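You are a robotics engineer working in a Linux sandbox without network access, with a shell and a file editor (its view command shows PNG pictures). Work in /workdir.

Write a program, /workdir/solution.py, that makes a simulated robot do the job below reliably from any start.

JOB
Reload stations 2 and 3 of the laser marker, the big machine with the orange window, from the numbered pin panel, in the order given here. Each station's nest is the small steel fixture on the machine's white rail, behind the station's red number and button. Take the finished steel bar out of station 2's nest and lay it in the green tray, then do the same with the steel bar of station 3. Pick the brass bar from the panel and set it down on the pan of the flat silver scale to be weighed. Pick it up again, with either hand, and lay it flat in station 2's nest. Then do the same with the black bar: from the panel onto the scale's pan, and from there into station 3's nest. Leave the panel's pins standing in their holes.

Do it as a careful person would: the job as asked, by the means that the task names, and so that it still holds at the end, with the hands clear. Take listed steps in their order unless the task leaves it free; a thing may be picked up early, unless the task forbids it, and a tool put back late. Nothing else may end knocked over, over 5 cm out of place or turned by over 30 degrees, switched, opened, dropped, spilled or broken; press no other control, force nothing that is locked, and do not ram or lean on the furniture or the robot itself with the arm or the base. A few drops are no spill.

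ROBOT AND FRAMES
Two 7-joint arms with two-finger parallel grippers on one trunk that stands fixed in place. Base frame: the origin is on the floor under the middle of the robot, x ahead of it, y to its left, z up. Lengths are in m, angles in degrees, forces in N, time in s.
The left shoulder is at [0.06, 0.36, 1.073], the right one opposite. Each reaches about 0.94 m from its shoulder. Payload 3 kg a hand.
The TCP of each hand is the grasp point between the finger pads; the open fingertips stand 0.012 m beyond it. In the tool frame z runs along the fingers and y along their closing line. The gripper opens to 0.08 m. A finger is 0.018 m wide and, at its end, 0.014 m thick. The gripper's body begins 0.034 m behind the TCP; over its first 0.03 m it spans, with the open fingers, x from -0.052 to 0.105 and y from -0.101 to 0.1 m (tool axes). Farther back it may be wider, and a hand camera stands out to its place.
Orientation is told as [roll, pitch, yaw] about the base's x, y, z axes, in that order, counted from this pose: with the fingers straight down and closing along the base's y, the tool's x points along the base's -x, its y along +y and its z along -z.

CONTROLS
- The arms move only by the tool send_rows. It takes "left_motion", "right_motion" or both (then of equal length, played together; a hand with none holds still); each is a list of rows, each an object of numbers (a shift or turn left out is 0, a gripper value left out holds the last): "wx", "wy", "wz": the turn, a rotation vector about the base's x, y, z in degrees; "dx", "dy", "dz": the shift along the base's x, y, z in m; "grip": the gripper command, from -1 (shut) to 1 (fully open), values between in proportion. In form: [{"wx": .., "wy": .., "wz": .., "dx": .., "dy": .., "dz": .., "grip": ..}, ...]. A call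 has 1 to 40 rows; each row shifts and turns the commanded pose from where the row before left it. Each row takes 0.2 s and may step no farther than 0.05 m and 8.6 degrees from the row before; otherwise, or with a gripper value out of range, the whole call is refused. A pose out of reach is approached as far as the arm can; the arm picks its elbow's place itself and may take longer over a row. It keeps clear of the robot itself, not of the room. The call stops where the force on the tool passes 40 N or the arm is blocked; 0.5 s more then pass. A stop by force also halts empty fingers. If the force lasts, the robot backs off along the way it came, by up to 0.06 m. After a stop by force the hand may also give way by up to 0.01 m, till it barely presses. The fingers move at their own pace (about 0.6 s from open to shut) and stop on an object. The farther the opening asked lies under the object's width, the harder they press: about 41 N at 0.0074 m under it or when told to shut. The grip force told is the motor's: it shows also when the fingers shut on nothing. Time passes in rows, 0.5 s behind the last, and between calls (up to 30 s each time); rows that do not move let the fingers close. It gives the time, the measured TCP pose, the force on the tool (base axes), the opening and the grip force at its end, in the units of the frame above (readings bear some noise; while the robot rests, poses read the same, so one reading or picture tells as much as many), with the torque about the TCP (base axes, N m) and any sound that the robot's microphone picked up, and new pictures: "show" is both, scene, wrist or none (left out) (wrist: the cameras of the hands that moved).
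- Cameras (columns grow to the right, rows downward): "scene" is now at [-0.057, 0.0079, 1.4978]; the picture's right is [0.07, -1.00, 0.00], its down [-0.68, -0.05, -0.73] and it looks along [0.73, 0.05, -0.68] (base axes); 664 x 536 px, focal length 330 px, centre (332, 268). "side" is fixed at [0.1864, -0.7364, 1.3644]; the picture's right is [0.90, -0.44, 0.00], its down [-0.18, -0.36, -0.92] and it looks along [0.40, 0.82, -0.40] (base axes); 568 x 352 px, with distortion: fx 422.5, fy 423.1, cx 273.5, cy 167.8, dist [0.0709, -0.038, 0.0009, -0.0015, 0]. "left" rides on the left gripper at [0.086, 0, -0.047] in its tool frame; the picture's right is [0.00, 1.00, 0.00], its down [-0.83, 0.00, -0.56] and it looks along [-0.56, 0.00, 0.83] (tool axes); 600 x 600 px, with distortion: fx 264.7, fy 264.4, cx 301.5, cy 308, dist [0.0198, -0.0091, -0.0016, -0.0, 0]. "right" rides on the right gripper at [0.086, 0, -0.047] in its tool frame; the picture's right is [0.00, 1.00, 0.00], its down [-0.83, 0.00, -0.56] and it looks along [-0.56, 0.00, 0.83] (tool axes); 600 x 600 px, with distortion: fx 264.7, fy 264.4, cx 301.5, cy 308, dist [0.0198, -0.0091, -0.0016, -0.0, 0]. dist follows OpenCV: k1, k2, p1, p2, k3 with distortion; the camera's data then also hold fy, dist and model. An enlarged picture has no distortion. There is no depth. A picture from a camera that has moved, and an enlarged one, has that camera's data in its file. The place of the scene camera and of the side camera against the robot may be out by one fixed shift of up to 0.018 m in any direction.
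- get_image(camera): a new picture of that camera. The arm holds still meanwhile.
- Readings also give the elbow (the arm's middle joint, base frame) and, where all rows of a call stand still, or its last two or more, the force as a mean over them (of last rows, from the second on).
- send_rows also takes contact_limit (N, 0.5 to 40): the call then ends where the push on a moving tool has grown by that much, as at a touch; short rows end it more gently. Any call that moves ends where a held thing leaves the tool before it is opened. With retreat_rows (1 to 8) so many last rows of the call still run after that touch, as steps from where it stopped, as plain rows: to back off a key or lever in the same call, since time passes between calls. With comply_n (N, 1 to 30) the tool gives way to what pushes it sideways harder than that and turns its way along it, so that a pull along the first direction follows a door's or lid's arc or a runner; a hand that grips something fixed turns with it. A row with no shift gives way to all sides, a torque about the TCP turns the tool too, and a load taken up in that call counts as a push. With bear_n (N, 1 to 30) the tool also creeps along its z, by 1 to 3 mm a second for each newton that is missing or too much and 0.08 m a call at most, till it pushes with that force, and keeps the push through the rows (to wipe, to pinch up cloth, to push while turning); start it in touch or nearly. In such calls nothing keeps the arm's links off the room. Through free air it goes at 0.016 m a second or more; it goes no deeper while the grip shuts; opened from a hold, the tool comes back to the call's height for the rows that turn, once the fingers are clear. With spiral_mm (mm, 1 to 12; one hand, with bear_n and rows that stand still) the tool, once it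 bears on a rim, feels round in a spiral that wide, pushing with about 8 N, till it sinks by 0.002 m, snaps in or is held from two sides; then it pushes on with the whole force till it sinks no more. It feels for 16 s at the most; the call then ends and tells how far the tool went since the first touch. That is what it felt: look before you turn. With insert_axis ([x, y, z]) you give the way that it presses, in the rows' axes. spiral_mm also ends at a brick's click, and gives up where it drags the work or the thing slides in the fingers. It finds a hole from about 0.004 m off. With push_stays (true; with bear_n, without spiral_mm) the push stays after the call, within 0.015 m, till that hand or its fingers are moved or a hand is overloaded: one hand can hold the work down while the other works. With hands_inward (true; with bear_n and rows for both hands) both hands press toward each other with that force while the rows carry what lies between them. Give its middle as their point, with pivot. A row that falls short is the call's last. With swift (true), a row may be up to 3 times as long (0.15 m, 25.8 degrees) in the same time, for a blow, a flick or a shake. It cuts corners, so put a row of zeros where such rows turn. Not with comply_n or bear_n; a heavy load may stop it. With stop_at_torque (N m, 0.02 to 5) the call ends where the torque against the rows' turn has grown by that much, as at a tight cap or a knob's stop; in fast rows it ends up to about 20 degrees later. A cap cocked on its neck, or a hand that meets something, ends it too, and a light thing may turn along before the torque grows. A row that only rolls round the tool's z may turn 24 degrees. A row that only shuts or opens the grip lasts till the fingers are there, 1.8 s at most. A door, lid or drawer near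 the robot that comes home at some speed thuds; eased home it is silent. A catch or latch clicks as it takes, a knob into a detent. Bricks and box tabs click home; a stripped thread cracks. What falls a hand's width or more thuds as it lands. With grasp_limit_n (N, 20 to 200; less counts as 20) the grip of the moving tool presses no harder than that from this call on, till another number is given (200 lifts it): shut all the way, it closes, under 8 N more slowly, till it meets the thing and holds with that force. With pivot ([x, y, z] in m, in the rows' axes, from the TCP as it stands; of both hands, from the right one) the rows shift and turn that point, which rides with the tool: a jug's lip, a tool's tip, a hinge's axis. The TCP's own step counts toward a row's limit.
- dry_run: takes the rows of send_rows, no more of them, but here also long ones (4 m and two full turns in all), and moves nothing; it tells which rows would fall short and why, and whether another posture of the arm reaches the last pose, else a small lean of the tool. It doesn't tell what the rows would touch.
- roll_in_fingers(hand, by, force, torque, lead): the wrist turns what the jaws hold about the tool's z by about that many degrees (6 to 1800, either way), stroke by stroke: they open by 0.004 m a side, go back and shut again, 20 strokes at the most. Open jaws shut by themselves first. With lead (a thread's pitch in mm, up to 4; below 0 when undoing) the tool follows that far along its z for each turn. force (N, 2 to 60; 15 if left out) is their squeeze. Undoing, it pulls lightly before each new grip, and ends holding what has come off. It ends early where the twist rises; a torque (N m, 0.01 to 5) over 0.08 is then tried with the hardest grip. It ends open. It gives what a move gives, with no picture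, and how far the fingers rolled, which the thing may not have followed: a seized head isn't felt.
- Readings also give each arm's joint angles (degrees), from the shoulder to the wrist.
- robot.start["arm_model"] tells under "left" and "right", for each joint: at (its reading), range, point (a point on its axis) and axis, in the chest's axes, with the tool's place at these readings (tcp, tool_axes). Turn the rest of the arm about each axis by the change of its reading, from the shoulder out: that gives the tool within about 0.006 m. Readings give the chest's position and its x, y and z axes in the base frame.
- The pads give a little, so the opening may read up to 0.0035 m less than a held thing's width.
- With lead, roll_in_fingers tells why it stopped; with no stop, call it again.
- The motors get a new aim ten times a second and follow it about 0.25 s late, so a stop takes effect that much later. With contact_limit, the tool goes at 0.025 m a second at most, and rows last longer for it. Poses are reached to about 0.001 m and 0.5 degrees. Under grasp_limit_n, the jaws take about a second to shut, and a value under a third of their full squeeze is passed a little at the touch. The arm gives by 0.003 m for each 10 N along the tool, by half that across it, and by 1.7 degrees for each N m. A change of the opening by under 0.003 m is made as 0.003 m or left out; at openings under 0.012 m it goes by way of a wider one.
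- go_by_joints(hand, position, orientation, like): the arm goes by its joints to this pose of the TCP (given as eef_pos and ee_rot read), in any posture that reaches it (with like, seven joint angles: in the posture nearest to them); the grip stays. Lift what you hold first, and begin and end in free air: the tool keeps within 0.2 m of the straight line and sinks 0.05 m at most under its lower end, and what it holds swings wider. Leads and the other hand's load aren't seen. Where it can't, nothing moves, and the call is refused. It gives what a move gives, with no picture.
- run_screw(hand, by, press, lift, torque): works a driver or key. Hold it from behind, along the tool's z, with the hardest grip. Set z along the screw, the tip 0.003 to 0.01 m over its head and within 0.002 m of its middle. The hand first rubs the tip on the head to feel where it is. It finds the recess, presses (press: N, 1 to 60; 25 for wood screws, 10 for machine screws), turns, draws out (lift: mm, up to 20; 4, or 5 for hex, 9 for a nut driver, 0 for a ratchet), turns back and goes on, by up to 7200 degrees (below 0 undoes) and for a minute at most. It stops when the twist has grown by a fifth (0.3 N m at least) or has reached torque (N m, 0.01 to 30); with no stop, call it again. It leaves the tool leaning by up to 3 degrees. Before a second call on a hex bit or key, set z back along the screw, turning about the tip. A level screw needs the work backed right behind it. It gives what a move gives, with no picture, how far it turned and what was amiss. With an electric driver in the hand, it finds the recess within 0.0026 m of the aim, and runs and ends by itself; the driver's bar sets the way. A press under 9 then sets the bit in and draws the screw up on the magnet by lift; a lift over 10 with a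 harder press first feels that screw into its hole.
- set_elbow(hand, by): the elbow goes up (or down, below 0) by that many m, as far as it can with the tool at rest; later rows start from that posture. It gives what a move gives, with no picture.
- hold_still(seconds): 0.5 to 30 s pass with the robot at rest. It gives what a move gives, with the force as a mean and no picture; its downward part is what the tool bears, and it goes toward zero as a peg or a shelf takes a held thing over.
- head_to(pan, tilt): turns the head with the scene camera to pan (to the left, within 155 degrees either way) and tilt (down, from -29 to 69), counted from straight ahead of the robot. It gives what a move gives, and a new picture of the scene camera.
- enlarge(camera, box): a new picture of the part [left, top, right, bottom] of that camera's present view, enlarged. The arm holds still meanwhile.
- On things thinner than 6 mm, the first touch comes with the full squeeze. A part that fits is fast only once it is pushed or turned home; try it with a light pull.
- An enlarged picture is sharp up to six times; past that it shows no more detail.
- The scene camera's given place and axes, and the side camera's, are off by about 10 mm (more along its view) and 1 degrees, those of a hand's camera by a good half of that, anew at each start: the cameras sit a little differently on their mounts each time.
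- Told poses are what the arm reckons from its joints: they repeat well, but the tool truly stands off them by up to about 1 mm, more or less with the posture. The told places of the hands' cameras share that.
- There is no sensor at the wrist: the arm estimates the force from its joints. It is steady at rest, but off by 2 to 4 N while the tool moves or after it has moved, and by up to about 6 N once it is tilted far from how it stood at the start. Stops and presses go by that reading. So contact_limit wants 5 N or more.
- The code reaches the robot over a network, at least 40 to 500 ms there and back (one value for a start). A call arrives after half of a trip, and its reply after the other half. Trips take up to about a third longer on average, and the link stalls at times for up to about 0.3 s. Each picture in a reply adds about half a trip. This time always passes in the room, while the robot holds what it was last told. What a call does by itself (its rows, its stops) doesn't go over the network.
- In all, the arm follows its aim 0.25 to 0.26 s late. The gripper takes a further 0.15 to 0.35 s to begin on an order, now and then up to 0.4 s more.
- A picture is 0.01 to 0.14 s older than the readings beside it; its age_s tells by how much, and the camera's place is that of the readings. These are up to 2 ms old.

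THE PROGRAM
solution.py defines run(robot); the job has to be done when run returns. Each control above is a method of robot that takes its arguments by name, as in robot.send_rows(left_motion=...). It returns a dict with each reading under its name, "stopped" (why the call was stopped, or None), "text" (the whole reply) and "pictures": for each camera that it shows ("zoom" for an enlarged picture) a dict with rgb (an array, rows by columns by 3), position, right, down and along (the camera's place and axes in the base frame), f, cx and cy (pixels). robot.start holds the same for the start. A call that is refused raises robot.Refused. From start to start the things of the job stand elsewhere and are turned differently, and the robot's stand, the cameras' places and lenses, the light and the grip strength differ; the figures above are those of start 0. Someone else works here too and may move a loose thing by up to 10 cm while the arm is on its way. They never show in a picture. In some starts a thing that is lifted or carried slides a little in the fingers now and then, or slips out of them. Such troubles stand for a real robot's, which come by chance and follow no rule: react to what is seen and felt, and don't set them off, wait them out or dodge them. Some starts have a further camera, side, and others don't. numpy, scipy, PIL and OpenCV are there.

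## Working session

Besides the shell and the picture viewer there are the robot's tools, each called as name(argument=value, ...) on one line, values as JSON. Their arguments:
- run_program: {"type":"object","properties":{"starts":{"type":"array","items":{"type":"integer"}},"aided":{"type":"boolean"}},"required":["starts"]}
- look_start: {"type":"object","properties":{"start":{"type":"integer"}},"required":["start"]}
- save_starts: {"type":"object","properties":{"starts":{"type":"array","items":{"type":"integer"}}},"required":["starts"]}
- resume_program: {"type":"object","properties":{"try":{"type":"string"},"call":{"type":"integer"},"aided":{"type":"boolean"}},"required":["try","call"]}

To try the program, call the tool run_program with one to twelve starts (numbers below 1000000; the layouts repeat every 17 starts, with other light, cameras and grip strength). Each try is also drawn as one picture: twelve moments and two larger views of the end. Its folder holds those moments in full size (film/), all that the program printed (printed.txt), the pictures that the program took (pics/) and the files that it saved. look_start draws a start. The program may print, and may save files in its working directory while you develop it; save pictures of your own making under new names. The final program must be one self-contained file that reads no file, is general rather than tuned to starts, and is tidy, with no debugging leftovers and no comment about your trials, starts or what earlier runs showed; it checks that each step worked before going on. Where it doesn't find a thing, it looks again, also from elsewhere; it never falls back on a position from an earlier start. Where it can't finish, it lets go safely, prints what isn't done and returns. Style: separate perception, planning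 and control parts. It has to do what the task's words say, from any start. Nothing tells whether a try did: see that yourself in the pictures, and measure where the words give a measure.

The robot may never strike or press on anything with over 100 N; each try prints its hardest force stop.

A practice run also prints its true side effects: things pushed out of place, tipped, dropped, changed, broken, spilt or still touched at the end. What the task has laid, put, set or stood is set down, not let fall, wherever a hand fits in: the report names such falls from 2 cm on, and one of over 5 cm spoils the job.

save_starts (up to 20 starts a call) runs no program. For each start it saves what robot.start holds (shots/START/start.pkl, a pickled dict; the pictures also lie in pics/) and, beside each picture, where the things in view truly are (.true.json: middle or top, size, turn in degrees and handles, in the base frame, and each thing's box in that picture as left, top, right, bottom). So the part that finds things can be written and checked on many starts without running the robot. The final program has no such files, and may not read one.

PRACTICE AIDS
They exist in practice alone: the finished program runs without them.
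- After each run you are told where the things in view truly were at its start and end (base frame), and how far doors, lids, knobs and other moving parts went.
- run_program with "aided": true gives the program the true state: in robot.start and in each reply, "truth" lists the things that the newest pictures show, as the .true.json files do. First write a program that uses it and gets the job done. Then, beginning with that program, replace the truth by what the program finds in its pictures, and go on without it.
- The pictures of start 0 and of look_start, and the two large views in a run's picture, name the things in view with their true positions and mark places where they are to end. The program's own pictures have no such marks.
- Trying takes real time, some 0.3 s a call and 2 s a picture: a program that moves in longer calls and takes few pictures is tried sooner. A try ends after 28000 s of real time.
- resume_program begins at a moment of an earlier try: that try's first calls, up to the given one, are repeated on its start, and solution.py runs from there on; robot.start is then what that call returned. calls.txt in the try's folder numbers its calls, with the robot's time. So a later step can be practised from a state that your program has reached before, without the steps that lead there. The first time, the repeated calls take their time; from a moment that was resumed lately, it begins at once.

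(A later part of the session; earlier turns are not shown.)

run_program(starts=[51,52,53,54,55,56,57,58,59,60,61,62])

```text
start 51: the program ran to its end; ended at 351 s after 225 calls; force stops 0; side effects: none; picture: runs/023_start51/film.png
truly, at the start (base frame, m): steel bar middle [0.858, -0.231, 0.921], turned 135.0 degrees; done tray top [0.358, 0.052, 0.879], turned 135.0 degrees; steel bar middle [0.681, -0.408, 0.921], turned 135.0 degrees; brass bar middle [0.722, 0.318, 0.965], turned 135.0 degrees; parts scale pan top [0.537, 0.121, 0.894], turned -135.0 degrees; station two nest top [0.858, -0.231, 0.918], turned 135.0 degrees; black aluminium bar middle [0.672, 0.368, 0.965], turned 135.0 degrees; station three nest top [0.681, -0.408, 0.918], turned 135.0 degrees; station three button flap middle [0.613, -0.353, 0.893], turned to -0.0 degrees (shut 0.0, open 115.0); station three start button middle [0.618, -0.358, 0.891], slid to -0.0 (shut 0.0, open 0.004); locating pin middle [0.646, 0.357, 0.963], turned 135.0 degrees; parts scale tare button middle [0.424, 0.156, 0.894], slid to -0.0 (shut 0.0, open 0.002); station two button flap middle [0.79, -0.176, 0.893], turned to -0.0 degrees (shut 0.0, open 115.0); station two start button middle [0.795, -0.181, 0.891], slid to -0.0 (shut 0.0, open 0.004); station three upper jaw middle [0.732, -0.459, 0.931], slid to -0.0 (shut 0.0, open 0.004); locating pin middle [0.696, 0.307, 0.963], turned 135.0 degrees
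truly, at the end (base frame, m): steel bar middle [0.334, 0.078, 0.882], turned 135.0 degrees; done tray top [0.358, 0.053, 0.879], turned 135.0 degrees; steel bar middle [0.383, 0.029, 0.882], turned 135.0 degrees; brass bar middle [0.859, -0.23, 0.921], turned 135.0 degrees; parts scale pan top [0.537, 0.121, 0.894], turned -135.0 degrees; station two nest top [0.858, -0.231, 0.918], turned 135.0 degrees; black aluminium bar middle [0.682, -0.407, 0.921], turned 135.0 degrees; station three nest top [0.681, -0.408, 0.918], turned 135.0 degrees; station three button flap middle [0.613, -0.353, 0.893], turned to -0.0 degrees (shut 0.0, open 115.0); station three start button middle [0.618, -0.358, 0.891], slid to -0.0 (shut 0.0, open 0.004); locating pin middle [0.646, 0.357, 0.963], turned 135.0 degrees; locating pin middle [0.683, 0.394, 0.963], turned 135.0 degrees; station three upper jaw middle [0.732, -0.459, 0.931], slid to -0.0 (shut 0.0, open 0.004); station four button flap middle [0.436, -0.529, 0.893], turned to -0.0 degrees (shut 0.0, open 115.0); station four start button middle [0.441, -0.534, 0.891], slid to -0.0 (shut 0.0, open 0.004); station three lower jaw middle [0.732, -0.459, 0.911], slid to -0.0 (shut 0.0, open 0.004)
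truly, parts that move: station three button flap turns from 0 (shut) to 115 (open) degrees: -0 at the start, -0 to -0 on the way, -0 at the end; station three start button slides from 0 (shut) to 4 (open) mm: -0 at the start, -0 to -0 on the way, -0 at the end; parts scale tare button slides from 0 (shut) to 2 (open) mm: -0 at the start, -0 to -0 on the way, -0 at the end; station two button flap turns from 0 (shut) to 115 (open) degrees: -0 at the start, -0 to -0 on the way, -0 at the end; station two start button slides from 0 (shut) to 4 (open) mm: -0 at the start, -0 to -0 on the way, -0 at the end; station three upper jaw slides from 0 (shut) to 4 (open) mm: -0 at the start, -0 to -0 on the way, -0 at the end; station three lower jaw slides from 0 (shut) to 4 (open) mm: -0 at the start, -0 to -0 on the way, -0 at the end; station four button flap turns from 0 (shut) to 115 (open) degrees: -0 at the start, -0 to -0 on the way, -0 at the end

start 52: the program ran to its end; ended at 323 s after 237 calls; force stops 0; side effects: none; picture: runs/023_start52/film.png
truly, at the start (base frame, m): steel bar middle [0.858, -0.231, 0.921], turned 135.0 degrees; done tray top [0.364, 0.046, 0.879], turned 135.0 degrees; steel bar middle [0.681, -0.408, 0.921], turned 135.0 degrees; brass bar middle [0.722, 0.318, 0.965], turned 135.0 degrees; parts scale pan top [0.543, 0.115, 0.894], turned -135.0 degrees; station two nest top [0.858, -0.231, 0.918], turned 135.0 degrees; black aluminium bar middle [0.672, 0.368, 0.965], turned 135.0 degrees; station three nest top [0.681, -0.408, 0.918], turned 135.0 degrees; station four upper jaw middle [0.555, -0.635, 0.931], slid to -0.0 (shut 0.0, open 0.004); parts scale tare button middle [0.43, 0.149, 0.894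], slid to -0.0 (shut 0.0, open 0.002); station five upper jaw middle [0.378, -0.812, 0.931], slid to -0.0 (shut 0.0, open 0.004); locating pin middle [0.646, 0.357, 0.963], turned 135.0 degrees; station four lower jaw middle [0.555, -0.635, 0.911], slid to -0.0 (shut 0.0, open 0.004); locating pin middle [0.661, 0.342, 0.963], turned 135.0 degrees; parts scale middle [0.53, 0.127, 0.885], turned -135.0 degrees; station four swivel head middle [0.618, -0.69, 0.913], turned to 0.0 degrees (shut 0.0, open 180.0)
truly, at the end (base frame, m): steel bar middle [0.34, 0.072, 0.882], turned 135.0 degrees; done tray top [0.364, 0.046, 0.879], turned 135.0 degrees; steel bar middle [0.389, 0.022, 0.882], turned 135.0 degrees; brass bar middle [0.858, -0.23, 0.921], turned 135.0 degrees; parts scale pan top [0.543, 0.115, 0.894], turned -135.0 degrees; station two nest top [0.858, -0.231, 0.918], turned 135.0 degrees; black aluminium bar middle [0.682, -0.408, 0.921], turned 135.0 degrees; station three nest top [0.681, -0.408, 0.918], turned 135.0 degrees; station three button flap middle [0.613, -0.353, 0.893], turned to -0.0 degrees (shut 0.0, open 115.0); station three start button middle [0.618, -0.358, 0.891], slid to -0.0 (shut 0.0, open 0.004); locating pin middle [0.646, 0.357, 0.963], turned 135.0 degrees; locating pin middle [0.661, 0.342, 0.963], turned 135.0 degrees; locating pin middle [0.683, 0.394, 0.963], turned 135.0 degrees; locating pin middle [0.698, 0.379, 0.963], turned 135.0 degrees; station three upper jaw middle [0.732, -0.459, 0.931], slid to -0.0 (shut 0.0, open 0.004); station four button flap middle [0.436, -0.529, 0.893], turned to -0.0 degrees (shut 0.0, open 115.0)
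truly, parts that move: station four upper jaw slides from 0 (shut) to 4 (open) mm: -0 at the start, -0 to -0 on the way, -0 at the end; parts scale tare button slides from 0 (shut) to 2 (open) mm: -0 at the start, -0 to -0 on the way, -0 at the end; station five upper jaw slides from 0 (shut) to 4 (open) mm: -0 at the start, -0 to -0 on the way, -0 at the end; station four lower jaw slides from 0 (shut) to 4 (open) mm: -0 at the start, -0 to -0 on the way, -0 at the end; station four swivel head turns from 0 (shut) to 180 (open) degrees: 0 at the start, 0 to 0 on the way, 0 at the end; station five lower jaw slides from 0 (shut) to 4 (open) mm: -0 at the start, -0 to -0 on the way, -0 at the end; station three button flap turns from 0 (shut) to 115 (open) degrees: -0 at the start, -0 to -0 on the way, -0 at the end; station three start button slides from 0 (shut) to 4 (open) mm: -0 at the start, -0 to -0 on the way, -0 at the end

start 53: the program ran to its end; ended at 150 s after 103 calls; force stops 0; side effects: bar on the floor; bar was dropped, not set down; picture: runs/023_start53/film.png
truly, at the start (base frame, m): steel bar middle [0.858, -0.231, 0.921], turned 135.0 degrees; done tray top [0.373, 0.037, 0.88], turned 135.0 degrees; steel bar middle [0.681, -0.408, 0.921], turned 135.0 degrees; brass bar middle [0.722, 0.318, 0.965], turned 135.0 degrees; parts scale pan top [0.551, 0.106, 0.894], turned -135.0 degrees; station two nest top [0.858, -0.231, 0.918], turned 135.0 degrees; black aluminium bar middle [0.672, 0.368, 0.965], turned 135.0 degrees; station three nest top [0.681, -0.408, 0.918], turned 135.0 degrees; locating pin middle [0.696, 0.307, 0.963], turned 135.0 degrees; locating pin middle [0.711, 0.292, 0.963], turned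 135.0 degrees; locating pin middle [0.661, 0.342, 0.963], turned 135.0 degrees; locating pin middle [0.747, 0.256, 0.963], turned 135.0 degrees; locating pin middle [0.646, 0.357, 0.963], turned 135.0 degrees; locating pin middle [0.762, 0.241, 0.963], turned 135.0 degrees; locating pin middle [0.733, 0.344, 0.963], turned 135.0 degrees; locating pin middle [0.748, 0.329, 0.963], turned 135.0 degrees
truly, at the end (base frame, m): steel bar middle [1.105, 0.12, 0.006], turned -13.0 degrees; done tray top [0.373, 0.037, 0.88], turned 135.0 degrees; steel bar middle [0.681, -0.408, 0.921], turned 135.0 degrees; brass bar middle [0.722, 0.318, 0.965], turned 135.0 degrees; parts scale pan top [0.551, 0.106, 0.894], turned -135.0 degrees; station two nest top [0.858, -0.231, 0.918], turned 135.0 degrees; black aluminium bar middle [0.672, 0.368, 0.965], turned 135.0 degrees; station three nest top [0.681, -0.408, 0.918], turned 135.0 degrees; station three button flap middle [0.613, -0.353, 0.893], turned to -0.0 degrees (shut 0.0, open 115.0); station three start button middle [0.618, -0.358, 0.891], slid to -0.0 (shut 0.0, open 0.004); locating pin middle [0.646, 0.357, 0.963], turned 135.0 degrees; locating pin middle [0.661, 0.342, 0.963], turned 135.0 degrees; locating pin middle [0.683, 0.394, 0.963], turned 135.0 degrees; locating pin middle [0.698, 0.379, 0.963], turned 135.0 degrees; station three upper jaw middle [0.732, -0.459, 0.931], slid to -0.0 (shut 0.0, open 0.004); station four button flap middle [0.436, -0.529, 0.893], turned to -0.0 degrees (shut 0.0, open 115.0)
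truly, parts that move: station three button flap turns from 0 (shut) to 115 (open) degrees: -0 at the start, -0 to -0 on the way, -0 at the end; station three start button slides from 0 (shut) to 4 (open) mm: -0 at the start, -0 to -0 on the way, -0 at the end; station three upper jaw slides from 0 (shut) to 4 (open) mm: -0 at the start, -0 to -0 on the way, -0 at the end; station four button flap turns from 0 (shut) to 115 (open) degrees: -0 at the start, -0 to -0 on the way, -0 at the end; station two upper jaw slides from 0 (shut) to 4 (open) mm: -0 at the start, -0 to -0 on the way, -0 at the end; station two lower jaw slides from 0 (shut) to 4 (open) mm: -0 at the start, -0 to -0 on the way, -0 at the end; station two start button slides from 0 (shut) to 4 (open) mm: -0 at the start, -0 to -0 on the way, -0 at the end; station two button flap turns from 0 (shut) to 115 (open) degrees: -0 at the start, -0 to -0 on the way, -0 at the end
Stopped: the steel bar is not in sight. Not done: lay the steel bar of station 2 in the tray; lay the steel bar of station 3 in the tray; weigh the brass bar; lay the brass bar in station 2; weigh the black bar; lay the black bar in station 3.

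start 54: the program ran to its end; ended at 271 s after 228 calls; force stops 0; side effects: none; picture: runs/023_start54/film.png
truly, at the start (base frame, m): steel bar middle [0.858, -0.16, 0.921], turned 135.0 degrees; done tray top [0.36, 0.121, 0.879], turned 135.0 degrees; steel bar middle [0.681, -0.337, 0.921], turned 135.0 degrees; brass bar middle [0.722, 0.388, 0.965], turned 135.0 degrees; parts scale pan top [0.539, 0.19, 0.894], turned -135.0 degrees; station two nest top [0.858, -0.16, 0.918], turned 135.0 degrees; black aluminium bar middle [0.672, 0.439, 0.965], turned 135.0 degrees; station three nest top [0.681, -0.337, 0.918], turned 135.0 degrees; parts scale tare button middle [0.426, 0.224, 0.894], slid to -0.0 (shut 0.0, open 0.002); parts scale middle [0.526, 0.202, 0.885], turned -135.0 degrees; locating pin middle [0.661, 0.413, 0.963], turned 135.0 degrees; locating pin middle [0.646, 0.428, 0.963], turned 135.0 degrees; locating pin middle [0.696, 0.378, 0.963], turned 135.0 degrees; station three button flap middle [0.613, -0.282, 0.893], turned to -0.0 degrees (shut 0.0, open 115.0); station three start button middle [0.618, -0.287, 0.891], slid to -0.0 (shut 0.0, open 0.004); locating pin middle [0.747, 0.327, 0.963], turned 135.0 degrees
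truly, at the end (base frame, m): steel bar middle [0.336, 0.147, 0.882], turned 136.0 degrees; done tray top [0.36, 0.121, 0.879], turned 135.0 degrees; steel bar middle [0.387, 0.093, 0.882], turned 137.0 degrees; brass bar middle [0.859, -0.16, 0.921], turned 135.0 degrees; parts scale pan top [0.539, 0.19, 0.894], turned -135.0 degrees; station two nest top [0.858, -0.16, 0.918], turned 135.0 degrees; black aluminium bar middle [0.682, -0.337, 0.921], turned 135.0 degrees; station three nest top [0.681, -0.337, 0.918], turned 135.0 degrees; station three button flap middle [0.613, -0.282, 0.893], turned to -0.0 degrees (shut 0.0, open 115.0); station three start button middle [0.618, -0.287, 0.891], slid to -0.0 (shut 0.0, open 0.004); locating pin middle [0.646, 0.428, 0.963], turned 135.0 degrees; locating pin middle [0.661, 0.413, 0.963], turned 135.0 degrees; station four button flap middle [0.436, -0.459, 0.893], turned to -0.0 degrees (shut 0.0, open 115.0); station four start button middle [0.441, -0.464, 0.891], slid to -0.0 (shut 0.0, open 0.004); locating pin middle [0.683, 0.465, 0.963], turned 135.0 degrees; station three upper jaw middle [0.732, -0.388, 0.931], slid to -0.0 (shut 0.0, open 0.004)
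truly, parts that move: parts scale tare button slides from 0 (shut) to 2 (open) mm: -0 at the start, -0 to -0 on the way, -0 at the end; station three button flap turns from 0 (shut) to 115 (open) degrees: -0 at the start, -0 to -0 on the way, -0 at the end; station three start button slides from 0 (shut) to 4 (open) mm: -0 at the start, -0 to -0 on the way, -0 at the end; station three upper jaw slides from 0 (shut) to 4 (open) mm: -0 at the start, -0 to -0 on the way, -0 at the end; station three lower jaw slides from 0 (shut) to 4 (open) mm: -0 at the start, -0 to -0 on the way, -0 at the end; station four button flap turns from 0 (shut) to 115 (open) degrees: -0 at the start, -0 to -0 on the way, -0 at the end; station four start button slides from 0 (shut) to 4 (open) mm: -0 at the start, -0 to -0 on the way, -0 at the end; station two upper jaw slides from 0 (shut) to 4 (open) mm: -0 at the start, -0 to -0 on the way, -0 at the end

start 55: the program ran to its end; ended at 370 s after 239 calls; force stops 0; side effects: none; picture: runs/023_start55/film.png
truly, at the start (base frame, m): steel bar middle [0.823, -0.196, 0.921], turned 135.0 degrees; done tray top [0.421, -0.031, 0.879], turned 135.0 degrees; steel bar middle [0.646, -0.372, 0.921], turned 135.0 degrees; brass bar middle [0.687, 0.353, 0.965], turned 135.0 degrees; parts scale pan top [0.601, 0.037, 0.894], turned -135.0 degrees; station two nest top [0.823, -0.196, 0.918], turned 135.0 degrees; black aluminium bar middle [0.636, 0.404, 0.965], turned 135.0 degrees; station three nest top [0.646, -0.372, 0.918], turned 135.0 degrees; locating pin middle [0.625, 0.378, 0.963], turned 135.0 degrees; locating pin middle [0.61, 0.393, 0.963], turned 135.0 degrees; locating pin middle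 [0.661, 0.342, 0.963], turned 135.0 degrees; locating pin middle [0.676, 0.327, 0.963], turned 135.0 degrees; station three button flap middle [0.577, -0.317, 0.893], turned to -0.0 degrees (shut 0.0, open 115.0); station three start button middle [0.583, -0.322, 0.891], slid to -0.0 (shut 0.0, open 0.004); marked-parts tray middle [0.421, -0.031, 0.881], turned 135.0 degrees; locating pin middle [0.711, 0.292, 0.963], turned 135.0 degrees
truly, at the end (base frame, m): steel bar middle [0.397, -0.006, 0.882], turned 135.0 degrees; done tray top [0.421, -0.031, 0.879], turned 135.0 degrees; steel bar middle [0.446, -0.055, 0.882], turned 142.0 degrees; brass bar middle [0.822, -0.196, 0.921], turned 135.0 degrees; parts scale pan top [0.601, 0.037, 0.894], turned -135.0 degrees; station two nest top [0.823, -0.196, 0.918], turned 135.0 degrees; black aluminium bar middle [0.646, -0.372, 0.921], turned 135.0 degrees; station three nest top [0.646, -0.372, 0.918], turned 135.0 degrees; station three button flap middle [0.577, -0.317, 0.893], turned to -0.0 degrees (shut 0.0, open 115.0); station three start button middle [0.583, -0.322, 0.891], slid to -0.0 (shut 0.0, open 0.004); locating pin middle [0.61, 0.393, 0.963], turned 135.0 degrees; locating pin middle [0.625, 0.378, 0.963], turned 135.0 degrees; locating pin middle [0.647, 0.43, 0.963], turned 135.0 degrees; locating pin middle [0.662, 0.415, 0.963], turned 135.0 degrees; station three upper jaw middle [0.697, -0.423, 0.931], slid to -0.0 (shut 0.0, open 0.004); station three lower jaw middle [0.697, -0.423, 0.911], slid to -0.0 (shut 0.0, open 0.004)
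truly, parts that move: station three button flap turns from 0 (shut) to 115 (open) degrees: -0 at the start, -0 to -0 on the way, -0 at the end; station three start button slides from 0 (shut) to 4 (open) mm: -0 at the start, -0 to -0 on the way, -0 at the end; station three upper jaw slides from 0 (shut) to 4 (open) mm: -0 at the start, -0 to -0 on the way, -0 at the end; station two upper jaw slides from 0 (shut) to 4 (open) mm: -0 at the start, -0 to -0 on the way, -0 at the end; station two lower jaw slides from 0 (shut) to 4 (open) mm: -0 at the start, -0 to -0 on the way, -0 at the end; station two start button slides from 0 (shut) to 4 (open) mm: -0 at the start, -0 to -0 on the way, -0 at the end; station two button flap turns from 0 (shut) to 115 (open) degrees: -0 at the start, -0 to -0 on the way, -0 at the end; station two swivel head turns from 0 (shut) to 180 (open) degrees: 0 at the start, 0 to 0 on the way, 0 at the end

start 56: the program ran to its end; ended at 364 s after 229 calls; force stops 0; side effects: none; picture: runs/023_start56/film.png
truly, at the start (base frame, m): steel bar middle [0.787, -0.16, 0.921], turned 135.0 degrees; done tray top [0.386, 0.004, 0.879], turned 135.0 degrees; steel bar middle [0.61, -0.337, 0.921], turned 135.0 degrees; brass bar middle [0.652, 0.388, 0.965], turned 135.0 degrees; parts scale pan top [0.565, 0.073, 0.894], turned -135.0 degrees; station two nest top [0.787, -0.16, 0.918], turned 135.0 degrees; black aluminium bar middle [0.601, 0.439, 0.965], turned 135.0 degrees; station three nest top [0.61, -0.337, 0.918], turned 135.0 degrees; locating pin middle [0.626, 0.378, 0.963], turned 135.0 degrees; locating pin middle [0.641, 0.362, 0.963], turned 135.0 degrees; locating pin middle [0.59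, 0.413, 0.963], turned 135.0 degrees; locating pin middle [0.575, 0.428, 0.963], turned 135.0 degrees; locating pin middle [0.676, 0.327, 0.963], turned 135.0 degrees; locating pin middle [0.691, 0.312, 0.963], turned 135.0 degrees; locating pin middle [0.662, 0.414, 0.963], turned 135.0 degrees; locating pin middle [0.678, 0.399, 0.963], turned 135.0 degrees
truly, at the end (base frame, m): steel bar middle [0.362, 0.028, 0.882], turned 142.0 degrees; done tray top [0.386, 0.004, 0.879], turned 135.0 degrees; steel bar middle [0.414, -0.023, 0.882], turned 126.0 degrees; brass bar middle [0.787, -0.16, 0.921], turned 135.0 degrees; parts scale pan top [0.565, 0.073, 0.894], turned -135.0 degrees; station two nest top [0.787, -0.16, 0.918], turned 135.0 degrees; black aluminium bar middle [0.611, -0.336, 0.921], turned 135.0 degrees; station three nest top [0.61, -0.337, 0.918], turned 135.0 degrees; locating pin middle [0.575, 0.428, 0.963], turned 135.0 degrees; locating pin middle [0.59, 0.413, 0.963], turned 135.0 degrees; station three button flap middle [0.542, -0.282, 0.893], turned to -0.0 degrees (shut 0.0, open 115.0); locating pin middle [0.612, 0.465, 0.963], turned 135.0 degrees; station three start button middle [0.547, -0.287, 0.891], slid to -0.0 (shut 0.0, open 0.004); station three upper jaw middle [0.661, -0.388, 0.931], slid to -0.0 (shut 0.0, open 0.004); locating pin middle [0.627, 0.45, 0.963], turned 135.0 degrees; locating pin middle [0.626, 0.378, 0.963], turned 135.0 degrees
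truly, parts that move: station three upper jaw slides from 0 (shut) to 4 (open) mm: -0 at the start, -0 to -0 on the way, -0 at the end; station three button flap turns from 0 (shut) to 115 (open) degrees: -0 at the start, -0 to -0 on the way, -0 at the end; station three start button slides from 0 (shut) to 4 (open) mm: -0 at the start, -0 to -0 on the way, -0 at the end; station two upper jaw slides from 0 (shut) to 4 (open) mm: -0 at the start, -0 to -0 on the way, -0 at the end; station two lower jaw slides from 0 (shut) to 4 (open) mm: -0 at the start, -0 to -0 on the way, -0 at the end; station two start button slides from 0 (shut) to 4 (open) mm: -0 at the start, -0 to -0 on the way, -0 at the end; station two button flap turns from 0 (shut) to 115 (open) degrees: -0 at the start, -0 to -0 on the way, -0 at the end; station two swivel head turns from 0 (shut) to 180 (open) degrees: 0 at the start, 0 to 0 on the way, 0 at the end

start 57: the program ran to its end; ended at 331 s after 238 calls; force stops 0; side effects: none; picture: runs/023_start57/film.png
truly, at the start (base frame, m): steel bar middle [0.823, -0.196, 0.921], turned 135.0 degrees; done tray top [0.324, 0.086, 0.879], turned 135.0 degrees; steel bar middle [0.646, -0.372, 0.921], turned 135.0 degrees; brass bar middle [0.687, 0.353, 0.965], turned 135.0 degrees; parts scale pan top [0.503, 0.155, 0.894], turned -135.0 degrees; station two nest top [0.823, -0.196, 0.918], turned 135.0 degrees; black aluminium bar middle [0.636, 0.404, 0.965], turned 135.0 degrees; station three nest top [0.646, -0.372, 0.918], turned 135.0 degrees; station three button flap middle [0.577, -0.317, 0.893], turned to -0.0 degrees (shut 0.0, open 115.0); station three start button middle [0.583, -0.322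, 0.891], slid to -0.0 (shut 0.0, open 0.004); station two button flap middle [0.754, -0.14, 0.893], turned to -0.0 degrees (shut 0.0, open 115.0); station two start button middle [0.759, -0.146, 0.891], slid to -0.0 (shut 0.0, open 0.004); locating pin middle [0.625, 0.378, 0.963], turned 135.0 degrees; locating pin middle [0.61, 0.393, 0.963], turned 135.0 degrees; locating pin middle [0.661, 0.342, 0.963], turned 135.0 degrees; parts scale tare button middle [0.39, 0.19, 0.894], slid to -0.0 (shut 0.0, open 0.002)
truly, at the end (base frame, m): steel bar middle [0.299, 0.112, 0.882], turned 135.0 degrees; done tray top [0.324, 0.086, 0.879], turned 135.0 degrees; steel bar middle [0.35, 0.062, 0.882], turned 135.0 degrees; brass bar middle [0.823, -0.195, 0.921], turned 135.0 degrees; parts scale pan top [0.503, 0.155, 0.894], turned -135.0 degrees; station two nest top [0.823, -0.196, 0.918], turned 135.0 degrees; black aluminium bar middle [0.646, -0.372, 0.921], turned 135.0 degrees; station three nest top [0.646, -0.372, 0.918], turned 135.0 degrees; station three button flap middle [0.577, -0.317, 0.893], turned to -0.0 degrees (shut 0.0, open 115.0); station three start button middle [0.583, -0.322, 0.891], slid to -0.0 (shut 0.0, open 0.004); locating pin middle [0.61, 0.393, 0.963], turned 135.0 degrees; locating pin middle [0.625, 0.378, 0.963], turned 135.0 degrees; locating pin middle [0.647, 0.43, 0.963], turned 135.0 degrees; locating pin middle [0.662, 0.415, 0.963], turned 135.0 degrees; station three upper jaw middle [0.697, -0.423, 0.931], slid to -0.0 (shut 0.0, open 0.004); locating pin middle [0.661, 0.342, 0.963], turned 135.0 degrees
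truly, parts that move: station three button flap turns from 0 (shut) to 115 (open) degrees: -0 at the start, -0 to -0 on the way, -0 at the end; station three start button slides from 0 (shut) to 4 (open) mm: -0 at the start, -0 to -0 on the way, -0 at the end; station two button flap turns from 0 (shut) to 115 (open) degrees: -0 at the start, -0 to -0 on the way, -0 at the end; station two start button slides from 0 (shut) to 4 (open) mm: -0 at the start, -0 to -0 on the way, -0 at the end; parts scale tare button slides from 0 (shut) to 2 (open) mm: -0 at the start, -0 to -0 on the way, -0 at the end; station three upper jaw slides from 0 (shut) to 4 (open) mm: -0 at the start, -0 to -0 on the way, -0 at the end; station two upper jaw slides from 0 (shut) to 4 (open) mm: -0 at the start, -0 to -0 on the way, -0 at the end; station two lower jaw slides from 0 (shut) to 4 (open) mm: -0 at the start, -0 to -0 on the way, -0 at the end

start 58: the program ran to its end; ended at 358 s after 238 calls; force stops 0; side effects: none; picture: runs/023_start58/film.png
truly, at the start (base frame, m): steel bar middle [0.823, -0.196, 0.921], turned 135.0 degrees; done tray top [0.338, 0.072, 0.88], turned 135.0 degrees; steel bar middle [0.646, -0.372, 0.921], turned 135.0 degrees; brass bar middle [0.687, 0.353, 0.965], turned 135.0 degrees; parts scale pan top [0.517, 0.141, 0.894], turned -135.0 degrees; station two nest top [0.823, -0.196, 0.918], turned 135.0 degrees; black aluminium bar middle [0.636, 0.404, 0.965], turned 135.0 degrees; station three nest top [0.646, -0.372, 0.918], turned 135.0 degrees; locating pin middle [0.625, 0.378, 0.963], turned 135.0 degrees; locating pin middle [0.661, 0.342, 0.963], turned 135.0 degrees; locating pin middle [0.61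, 0.393, 0.963], turned 135.0 degrees; locating pin middle [0.676, 0.327, 0.963], turned 135.0 degrees; locating pin middle [0.711, 0.292, 0.963], turned 135.0 degrees; locating pin middle [0.662, 0.415, 0.963], turned 135.0 degrees; locating pin middle [0.698, 0.379, 0.963], turned 135.0 degrees; locating pin middle [0.727, 0.277, 0.963], turned 135.0 degrees
truly, at the end (base frame, m): steel bar middle [0.315, 0.099, 0.883], turned 135.0 degrees; done tray top [0.338, 0.072, 0.88], turned 135.0 degrees; steel bar middle [0.363, 0.048, 0.883], turned 135.0 degrees; brass bar middle [0.824, -0.195, 0.921], turned 135.0 degrees; parts scale pan top [0.517, 0.141, 0.894], turned -135.0 degrees; station two nest top [0.823, -0.196, 0.918], turned 135.0 degrees; black aluminium bar middle [0.646, -0.372, 0.921], turned 134.0 degrees; station three nest top [0.646, -0.372, 0.918], turned 135.0 degrees; station three button flap middle [0.577, -0.317, 0.893], turned to -0.0 degrees (shut 0.0, open 115.0); station three start button middle [0.583, -0.322, 0.891], slid to -0.0 (shut 0.0, open 0.004); locating pin middle [0.61, 0.393, 0.963], turned 135.0 degrees; locating pin middle [0.625, 0.378, 0.963], turned 135.0 degrees; locating pin middle [0.647, 0.43, 0.963], turned 135.0 degrees; locating pin middle [0.662, 0.415, 0.963], turned 135.0 degrees; station three upper jaw middle [0.697, -0.423, 0.931], slid to -0.0 (shut 0.0, open 0.004); locating pin middle [0.661, 0.342, 0.963], turned 135.0 degrees
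truly, parts that move: station three button flap turns from 0 (shut) to 115 (open) degrees: -0 at the start, -0 to -0 on the way, -0 at the end; station three upper jaw slides from 0 (shut) to 4 (open) mm: -0 at the start, -0 to -0 on the way, -0 at the end; station three start button slides from 0 (shut) to 4 (open) mm: -0 at the start, -0 to -0 on the way, -0 at the end; station two upper jaw slides from 0 (shut) to 4 (open) mm: -0 at the start, -0 to -0 on the way, -0 at the end; station two lower jaw slides from 0 (shut) to 4 (open) mm: -0 at the start, -0 to -0 on the way, -0 at the end; station two start button slides from 0 (shut) to 4 (open) mm: -0 at the start, -0 to -0 on the way, -0 at the end; station two button flap turns from 0 (shut) to 115 (open) degrees: -0 at the start, -0 to -0 on the way, -0 at the end; station two swivel head turns from 0 (shut) to 180 (open) degrees: 0 at the start, 0 to 0 on the way, 0 at the end

start 59: the program ran to its end; ended at 308 s after 270 calls; force stops 0; side effects: none; picture: runs/023_start59/film.png
truly, at the start (base frame, m): steel bar middle [0.858, -0.16, 0.921], turned 135.0 degrees; done tray top [0.455, 0.003, 0.879], turned 135.0 degrees; steel bar middle [0.681, -0.337, 0.921], turned 135.0 degrees; brass bar middle [0.722, 0.388, 0.965], turned 135.0 degrees; parts scale pan top [0.635, 0.073, 0.894], turned -134.0 degrees; station two nest top [0.858, -0.16, 0.918], turned 135.0 degrees; black aluminium bar middle [0.672, 0.439, 0.965], turned 135.0 degrees; station three nest top [0.681, -0.337, 0.918], turned 135.0 degrees; station three button flap middle [0.613, -0.282, 0.893], turned to -0.0 degrees (shut 0.0, open 115.0); station three start button middle [0.618, -0.287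, 0.891], slid to -0.0 (shut 0.0, open 0.004); station three upper jaw middle [0.732, -0.388, 0.931], slid to -0.0 (shut 0.0, open 0.004); locating pin middle [0.646, 0.428, 0.963], turned 135.0 degrees; locating pin middle [0.661, 0.413, 0.963], turned 135.0 degrees; station three lower jaw middle [0.732, -0.388, 0.911], slid to -0.0 (shut 0.0, open 0.004); locating pin middle [0.696, 0.378, 0.963], turned 135.0 degrees; station two button flap middle [0.79, -0.105, 0.893], turned to -0.0 degrees (shut 0.0, open 115.0)
truly, at the end (base frame, m): steel bar middle [0.431, 0.03, 0.882], turned 138.0 degrees; done tray top [0.455, 0.003, 0.879], turned 135.0 degrees; steel bar middle [0.481, -0.022, 0.882], turned 134.0 degrees; brass bar middle [0.858, -0.16, 0.921], turned 135.0 degrees; parts scale pan top [0.635, 0.072, 0.894], turned -134.0 degrees; station two nest top [0.858, -0.16, 0.918], turned 135.0 degrees; black aluminium bar middle [0.681, -0.337, 0.921], turned 135.0 degrees; station three nest top [0.681, -0.337, 0.918], turned 135.0 degrees; station three button flap middle [0.613, -0.282, 0.893], turned to -0.0 degrees (shut 0.0, open 115.0); station three start button middle [0.618, -0.287, 0.891], slid to -0.0 (shut 0.0, open 0.004); locating pin middle [0.646, 0.428, 0.963], turned 135.0 degrees; locating pin middle [0.661, 0.413, 0.963], turned 135.0 degrees; station four button flap middle [0.436, -0.459, 0.893], turned to -0.0 degrees (shut 0.0, open 115.0); station four start button middle [0.441, -0.464, 0.891], slid to -0.0 (shut 0.0, open 0.004); locating pin middle [0.683, 0.465, 0.963], turned 135.0 degrees; station three upper jaw middle [0.732, -0.388, 0.931], slid to -0.0 (shut 0.0, open 0.004)
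truly, parts that move: station three button flap turns from 0 (shut) to 115 (open) degrees: -0 at the start, -0 to -0 on the way, -0 at the end; station three start button slides from 0 (shut) to 4 (open) mm: -0 at the start, -0 to -0 on the way, -0 at the end; station three upper jaw slides from 0 (shut) to 4 (open) mm: -0 at the start, -0 to -0 on the way, -0 at the end; station three lower jaw slides from 0 (shut) to 4 (open) mm: -0 at the start, -0 to -0 on the way, -0 at the end; station two button flap turns from 0 (shut) to 115 (open) degrees: -0 at the start, -0 to -0 on the way, -0 at the end; station four button flap turns from 0 (shut) to 115 (open) degrees: -0 at the start, -0 to -0 on the way, -0 at the end; station four start button slides from 0 (shut) to 4 (open) mm: -0 at the start, -0 to -0 on the way, -0 at the end; station two upper jaw slides from 0 (shut) to 4 (open) mm: -0 at the start, -0 to -0 on the way, -0 at the end

start 60: the program ran to its end; ended at 114 s after 78 calls; force stops 0; side effects: bar on the floor; bar was dropped, not set down; picture: runs/023_start60/film.png
truly, at the start (base frame, m): steel bar middle [0.858, -0.231, 0.921], turned 135.0 degrees; done tray top [0.371, 0.038, 0.879], turned 135.0 degrees; steel bar middle [0.681, -0.408, 0.921], turned 135.0 degrees; brass bar middle [0.722, 0.318, 0.965], turned 135.0 degrees; parts scale pan top [0.551, 0.107, 0.894], turned -135.0 degrees; station two nest top [0.858, -0.231, 0.918], turned 135.0 degrees; black aluminium bar middle [0.672, 0.368, 0.965], turned 135.0 degrees; station three nest top [0.681, -0.408, 0.918], turned 135.0 degrees; locating pin middle [0.646, 0.357, 0.963], turned 135.0 degrees; locating pin middle [0.661, 0.342, 0.963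], turned 135.0 degrees; locating pin middle [0.696, 0.307, 0.963], turned 135.0 degrees; locating pin middle [0.711, 0.292, 0.963], turned 135.0 degrees; locating pin middle [0.683, 0.394, 0.963], turned 135.0 degrees; locating pin middle [0.698, 0.379, 0.963], turned 135.0 degrees; locating pin middle [0.747, 0.256, 0.963], turned 135.0 degrees; locating pin middle [0.733, 0.344, 0.963], turned 135.0 degrees
truly, at the end (base frame, m): steel bar middle [0.836, -0.071, 0.006], turned 37.0 degrees; done tray top [0.371, 0.038, 0.879], turned 135.0 degrees; steel bar middle [0.681, -0.408, 0.921], turned 135.0 degrees; brass bar middle [0.722, 0.318, 0.965], turned 135.0 degrees; parts scale pan top [0.551, 0.107, 0.894], turned -135.0 degrees; station two nest top [0.858, -0.231, 0.918], turned 135.0 degrees; black aluminium bar middle [0.672, 0.368, 0.965], turned 135.0 degrees; station three nest top [0.681, -0.408, 0.918], turned 135.0 degrees; station three button flap middle [0.613, -0.353, 0.893], turned to -0.0 degrees (shut 0.0, open 115.0); station three start button middle [0.618, -0.358, 0.891], slid to -0.0 (shut 0.0, open 0.004); locating pin middle [0.646, 0.357, 0.963], turned 135.0 degrees; locating pin middle [0.661, 0.342, 0.963], turned 135.0 degrees; locating pin middle [0.683, 0.394, 0.963], turned 135.0 degrees; locating pin middle [0.698, 0.379, 0.963], turned 135.0 degrees; station three upper jaw middle [0.732, -0.459, 0.931], slid to -0.0 (shut 0.0, open 0.004); station four button flap middle [0.436, -0.529, 0.893], turned to -0.0 degrees (shut 0.0, open 115.0)
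truly, parts that move: station three button flap turns from 0 (shut) to 115 (open) degrees: -0 at the start, -0 to -0 on the way, -0 at the end; station three start button slides from 0 (shut) to 4 (open) mm: -0 at the start, -0 to -0 on the way, -0 at the end; station three upper jaw slides from 0 (shut) to 4 (open) mm: -0 at the start, -0 to -0 on the way, -0 at the end; station four button flap turns from 0 (shut) to 115 (open) degrees: -0 at the start, -0 to -0 on the way, -0 at the end; station two upper jaw slides from 0 (shut) to 4 (open) mm: -0 at the start, -0 to -0 on the way, -0 at the end; station two lower jaw slides from 0 (shut) to 4 (open) mm: -0 at the start, -0 to -0 on the way, -0 at the end; station two start button slides from 0 (shut) to 4 (open) mm: -0 at the start, -0 to -0 on the way, -0 at the end; station two button flap turns from 0 (shut) to 115 (open) degrees: -0 at the start, -0 to -0 on the way, -0 at the end
Stopped: the steel bar is not in sight. Not done: lay the steel bar of station 2 in the tray; lay the steel bar of station 3 in the tray; weigh the brass bar; lay the brass bar in station 2; weigh the black bar; lay the black bar in station 3.

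start 61: the program ran to its end; ended at 271 s after 228 calls; force stops 0; side effects: none; picture: runs/023_start61/film.png
truly, at the start (base frame, m): steel bar middle [0.823, -0.196, 0.921], turned 135.0 degrees; done tray top [0.332, 0.078, 0.879], turned 135.0 degrees; steel bar middle [0.646, -0.372, 0.921], turned 135.0 degrees; brass bar middle [0.687, 0.353, 0.965], turned 135.0 degrees; parts scale pan top [0.51, 0.147, 0.894], turned -135.0 degrees; station two nest top [0.823, -0.196, 0.918], turned 135.0 degrees; black aluminium bar middle [0.636, 0.404, 0.965], turned 135.0 degrees; station three nest top [0.646, -0.372, 0.918], turned 135.0 degrees; locating pin middle [0.61, 0.393, 0.963], turned 135.0 degrees; locating pin middle [0.625, 0.378, 0.963], turned 135.0 degrees; locating pin middle [0.661, 0.342, 0.963], turned 135.0 degrees; locating pin middle [0.676, 0.327, 0.963], turned 135.0 degrees; locating pin middle [0.647, 0.43, 0.963], turned 135.0 degrees; locating pin middle [0.662, 0.415, 0.963], turned 135.0 degrees; locating pin middle [0.698, 0.379, 0.963], turned 135.0 degrees; locating pin middle [0.711, 0.292, 0.963], turned 135.0 degrees
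truly, at the end (base frame, m): steel bar middle [0.307, 0.104, 0.882], turned 135.0 degrees; done tray top [0.332, 0.079, 0.879], turned 135.0 degrees; steel bar middle [0.357, 0.054, 0.882], turned 135.0 degrees; brass bar middle [0.823, -0.195, 0.921], turned 135.0 degrees; parts scale pan top [0.51, 0.147, 0.894], turned -135.0 degrees; station two nest top [0.823, -0.196, 0.918], turned 135.0 degrees; black aluminium bar middle [0.646, -0.372, 0.921], turned 135.0 degrees; station three nest top [0.646, -0.372, 0.918], turned 135.0 degrees; station three button flap middle [0.577, -0.317, 0.893], turned to -0.0 degrees (shut 0.0, open 115.0); station three start button middle [0.583, -0.322, 0.891], slid to -0.0 (shut 0.0, open 0.004); locating pin middle [0.61, 0.393, 0.963], turned 135.0 degrees; locating pin middle [0.625, 0.378, 0.963], turned 135.0 degrees; locating pin middle [0.647, 0.43, 0.963], turned 135.0 degrees; locating pin middle [0.662, 0.415, 0.963], turned 135.0 degrees; station three upper jaw middle [0.697, -0.423, 0.931], slid to -0.0 (shut 0.0, open 0.004); locating pin middle [0.661, 0.342, 0.963], turned 135.0 degrees
truly, parts that move: station three upper jaw slides from 0 (shut) to 4 (open) mm: -0 at the start, -0 to -0 on the way, -0 at the end; station three button flap turns from 0 (shut) to 115 (open) degrees: -0 at the start, -0 to -0 on the way, -0 at the end; station three start button slides from 0 (shut) to 4 (open) mm: -0 at the start, -0 to -0 on the way, -0 at the end; station two upper jaw slides from 0 (shut) to 4 (open) mm: -0 at the start, -0 to -0 on the way, -0 at the end; station two lower jaw slides from 0 (shut) to 4 (open) mm: -0 at the start, -0 to -0 on the way, -0 at the end; station two start button slides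 from 0 (shut) to 4 (open) mm: -0 at the start, -0 to -0 on the way, -0 at the end; station two button flap turns from 0 (shut) to 115 (open) degrees: -0 at the start, -0 to -0 on the way, -0 at the end; station two swivel head turns from 0 (shut) to 180 (open) degrees: 0 at the start, 0 to 0 on the way, 0 at the end

start 62: the program ran to its end; ended at 292 s after 217 calls; force stops 0; side effects: none; picture: runs/023_start62/film.png
truly, at the start (base frame, m): steel bar middle [0.823, -0.196, 0.921], turned 135.0 degrees; done tray top [0.419, -0.033, 0.879], turned 135.0 degrees; steel bar middle [0.646, -0.372, 0.921], turned 135.0 degrees; brass bar middle [0.687, 0.353, 0.965], turned 135.0 degrees; parts scale pan top [0.6, 0.038, 0.894], turned -134.0 degrees; station two nest top [0.823, -0.196, 0.918], turned 135.0 degrees; black aluminium bar middle [0.636, 0.404, 0.965], turned 135.0 degrees; station three nest top [0.646, -0.372, 0.918], turned 135.0 degrees; locating pin middle [0.625, 0.378, 0.963], turned 135.0 degrees; locating pin middle [0.61, 0.393, 0.963], turned 135.0 degrees; locating pin middle [0.661, 0.342, 0.963], turned 135.0 degrees; locating pin middle [0.676, 0.327, 0.963], turned 135.0 degrees; station three upper jaw middle [0.697, -0.423, 0.931], slid to -0.0 (shut 0.0, open 0.004); locating pin middle [0.662, 0.415, 0.963], turned 135.0 degrees; locating pin middle [0.647, 0.43, 0.963], turned 135.0 degrees; locating pin middle [0.711, 0.292, 0.963], turned 135.0 degrees
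truly, at the end (base frame, m): steel bar middle [0.396, -0.009, 0.882], turned 133.0 degrees; done tray top [0.419, -0.033, 0.879], turned 135.0 degrees; steel bar middle [0.445, -0.056, 0.882], turned 136.0 degrees; brass bar middle [0.823, -0.195, 0.921], turned 135.0 degrees; parts scale pan top [0.6, 0.038, 0.894], turned -134.0 degrees; station two nest top [0.823, -0.196, 0.918], turned 135.0 degrees; black aluminium bar middle [0.646, -0.372, 0.921], turned 135.0 degrees; station three nest top [0.646, -0.372, 0.918], turned 135.0 degrees; station three button flap middle [0.577, -0.317, 0.893], turned to -0.0 degrees (shut 0.0, open 115.0); station three start button middle [0.583, -0.322, 0.891], slid to -0.0 (shut 0.0, open 0.004); locating pin middle [0.61, 0.393, 0.963], turned 135.0 degrees; locating pin middle [0.625, 0.378, 0.963], turned 135.0 degrees; locating pin middle [0.647, 0.43, 0.963], turned 135.0 degrees; locating pin middle [0.662, 0.415, 0.963], turned 135.0 degrees; station three upper jaw middle [0.697, -0.423, 0.931], slid to -0.0 (shut 0.0, open 0.004); locating pin middle [0.661, 0.342, 0.963], turned 135.0 degrees
truly, parts that move: station three upper jaw slides from 0 (shut) to 4 (open) mm: -0 at the start, -0 to -0 on the way, -0 at the end; station three button flap turns from 0 (shut) to 115 (open) degrees: -0 at the start, -0 to -0 on the way, -0 at the end; station three start button slides from 0 (shut) to 4 (open) mm: -0 at the start, -0 to -0 on the way, -0 at the end; station two upper jaw slides from 0 (shut) to 4 (open) mm: -0 at the start, -0 to -0 on the way, -0 at the end; station two lower jaw slides from 0 (shut) to 4 (open) mm: -0 at the start, -0 to -0 on the way, -0 at the end; station two start button slides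 from 0 (shut) to 4 (open) mm: -0 at the start, -0 to -0 on the way, -0 at the end; station two button flap turns from 0 (shut) to 115 (open) degrees: -0 at the start, -0 to -0 on the way, -0 at the end; station two swivel head turns from 0 (shut) to 180 (open) degrees: 0 at the start, 0 to 0 on the way, 0 at the end
```

```bash
cd /workdir; for s in 53 60; do echo == $s; sed -n '20,110p' runs/023_start$s/calls.txt | tr '\n' ';' | sed 's/ s /:/g'; echo; ls runs/023_start$s/pics | tr '\n' ' '; echo; done
```

```text
== 53
20 27.0:enlarge;21 27.2:enlarge;22 27.5:enlarge;23 27.8:enlarge;24 28.0:enlarge;25 28.2:enlarge;26 28.5:enlarge;27 28.8:enlarge;28 29.0:enlarge;29 29.2:enlarge;30 29.5:enlarge;31 29.7:enlarge;32 30.0:enlarge;33 30.2:enlarge;34 30.5:enlarge;35 30.7:enlarge;36 32.5:send_rows;37 32.6:dry_run;38 32.7:dry_run;39 32.9:dry_run;40 33.0:dry_run;41 33.1:dry_run;42 33.2:dry_run;43 36.0:send_rows;44 36.2:enlarge;45 36.9:dry_run;46 37.9:send_rows;47 38.0:enlarge;48 38.4:enlarge;49 40.2:send_rows;50 41.3:send_rows;51 45.5:send_rows;52 46.7:send_rows;53 46.8:dry_run;54 48.0:send_rows;55 49.6:send_rows;56 50.8:send_rows;57 51.0:dry_run;58 52.2:send_rows;59 52.3:enlarge;60 60.9:dry_run;61 62.5:send_rows;62 63.7:send_rows;63 63.9:enlarge;64 65.6:dry_run;65 65.7:dry_run;66 65.8:dry_run;67 66.0:dry_run;68 66.1:dry_run;69 66.2:dry_run;70 67.1:send_rows;71 67.9:send_rows;72 69.1:send_rows;73 71.3:send_rows;74 72.3:send_rows;75 75.0:send_rows;76 76.2:send_rows;77 77.4:send_rows;78 77.5:dry_run;79 78.4:send_rows;80 78.5:enlarge;81 91.7:dry_run;82 92.8:send_rows;83 93.6:send_rows;84 93.7:enlarge;85 95.3:dry_run;86 96.1:send_rows;87 97.2:send_rows;88 97.3:enlarge;89 108.8:dry_run;90 109.8:send_rows;91 109.9:enlarge;92 118.7:dry_run;93 121.7:send_rows;94 123.3:send_rows;95 123.5:enlarge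;96 124.9:dry_run;97 126.0:send_rows;98 129.0:send_rows;99 129.1:enlarge;100 138.7:dry_run;101 140.1:send_rows;102 140.2:enlarge;103 150.0:send_rows;
000_left.json 000_left.png 000_right.json 000_right.png 000_scene.json 000_scene.png 000_side.json 000_side.png 002_zoom.json 002_zoom.png 004_zoom.json 004_zoom.png 006_zoom.json 006_zoom.png 009_zoom.json 009_zoom.png 011_zoom.json 011_zoom.png 012_zoom.json 012_zoom.png 013_zoom.json 013_zoom.png 014_zoom.json 014_zoom.png 015_zoom.json 015_zoom.png 016_zoom.json 016_zoom.png 017_zoom.json 017_zoom.png 022_zoom.json 022_zoom.png 023_zoom.json 023_zoom.png 024_zoom.json 024_zoom.png 025_zoom.json 025_zoom.png 026_zoom.json 026_zoom.png 027_zoom.json 027_zoom.png 028_zoom.json 028_zoom.png 029_zoom.json 029_zoom.png 030_zoom.json 030_zoom.png 031_zoom.json 031_zoom.png 032_zoom.json 032_zoom.png 033_zoom.json 033_zoom.png 034_zoom.json 034_zoom.png 035_zoom.json 035_zoom.png 036_zoom.json 036_zoom.png 037_zoom.json 037_zoom.png 038_zoom.json 038_zoom.png 048_zoom.json 048_zoom.png 052_zoom.json 052_zoom.png 053_zoom.json 053_zoom.png 066_zoom.json 066_zoom.png 071_zoom.json 071_zoom.png 091_zoom.json 091_zoom.png 096_zoom.json 096_zoom.png 101_zoom.json 101_zoom.png 105_zoom.json 105_zoom.png 110_zoom.json 110_zoom.png 115_zoom.json 115_zoom.png 119_zoom.json 119_zoom.png 
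== 60
20 27.5:enlarge;21 27.7:enlarge;22 28.0:enlarge;23 28.2:enlarge;24 28.5:enlarge;25 28.8:enlarge;26 29.0:enlarge;27 29.2:enlarge;28 29.5:enlarge;29 29.8:enlarge;30 30.0:enlarge;31 30.3:enlarge;32 32.9:send_rows;33 33.0:dry_run;34 33.1:dry_run;35 33.2:dry_run;36 33.3:dry_run;37 33.5:dry_run;38 33.6:dry_run;39 37.4:send_rows;40 37.5:enlarge;41 38.1:dry_run;42 39.2:send_rows;43 39.3:enlarge;44 39.7:enlarge;45 41.7:send_rows;46 42.7:send_rows;47 46.9:send_rows;48 48.2:send_rows;49 48.3:dry_run;50 49.5:send_rows;51 51.1:send_rows;52 52.3:send_rows;53 52.5:dry_run;54 54.4:send_rows;55 54.5:enlarge;56 63.0:dry_run;57 64.6:send_rows;58 65.8:send_rows;59 66.0:enlarge;60 67.7:dry_run;61 68.5:send_rows;62 70.5:send_rows;63 70.7:enlarge;64 78.9:dry_run;65 82.5:send_rows;66 84.2:send_rows;67 84.3:enlarge;68 85.7:dry_run;69 86.7:send_rows;70 89.7:send_rows;71 89.8:enlarge;72 95.9:dry_run;73 97.3:send_rows;74 97.5:enlarge;75 103.8:dry_run;76 105.0:send_rows;77 105.2:enlarge;78 113.6:send_rows;
000_left.json 000_left.png 000_right.json 000_right.png 000_scene.json 000_scene.png 000_side.json 000_side.png 002_zoom.json 002_zoom.png 004_zoom.json 004_zoom.png 006_zoom.json 006_zoom.png 009_zoom.json 009_zoom.png 011_zoom.json 011_zoom.png 012_zoom.json 012_zoom.png 013_zoom.json 013_zoom.png 014_zoom.json 014_zoom.png 015_zoom.json 015_zoom.png 016_zoom.json 016_zoom.png 021_zoom.json 021_zoom.png 022_zoom.json 022_zoom.png 023_zoom.json 023_zoom.png 024_zoom.json 024_zoom.png 025_zoom.json 025_zoom.png 026_zoom.json 026_zoom.png 027_zoom.json 027_zoom.png 028_zoom.json 028_zoom.png 029_zoom.json 029_zoom.png 030_zoom.json 030_zoom.png 031_zoom.json 031_zoom.png 032_zoom.json 032_zoom.png 033_zoom.json 033_zoom.png 034_zoom.json 034_zoom.png 044_zoom.json 044_zoom.png 048_zoom.json 048_zoom.png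 049_zoom.json 049_zoom.png 062_zoom.json 062_zoom.png 067_zoom.json 067_zoom.png 072_zoom.json 072_zoom.png 078_zoom.json 078_zoom.png 083_zoom.json 083_zoom.png 087_zoom.json 087_zoom.png 091_zoom.json 091_zoom.png 
```

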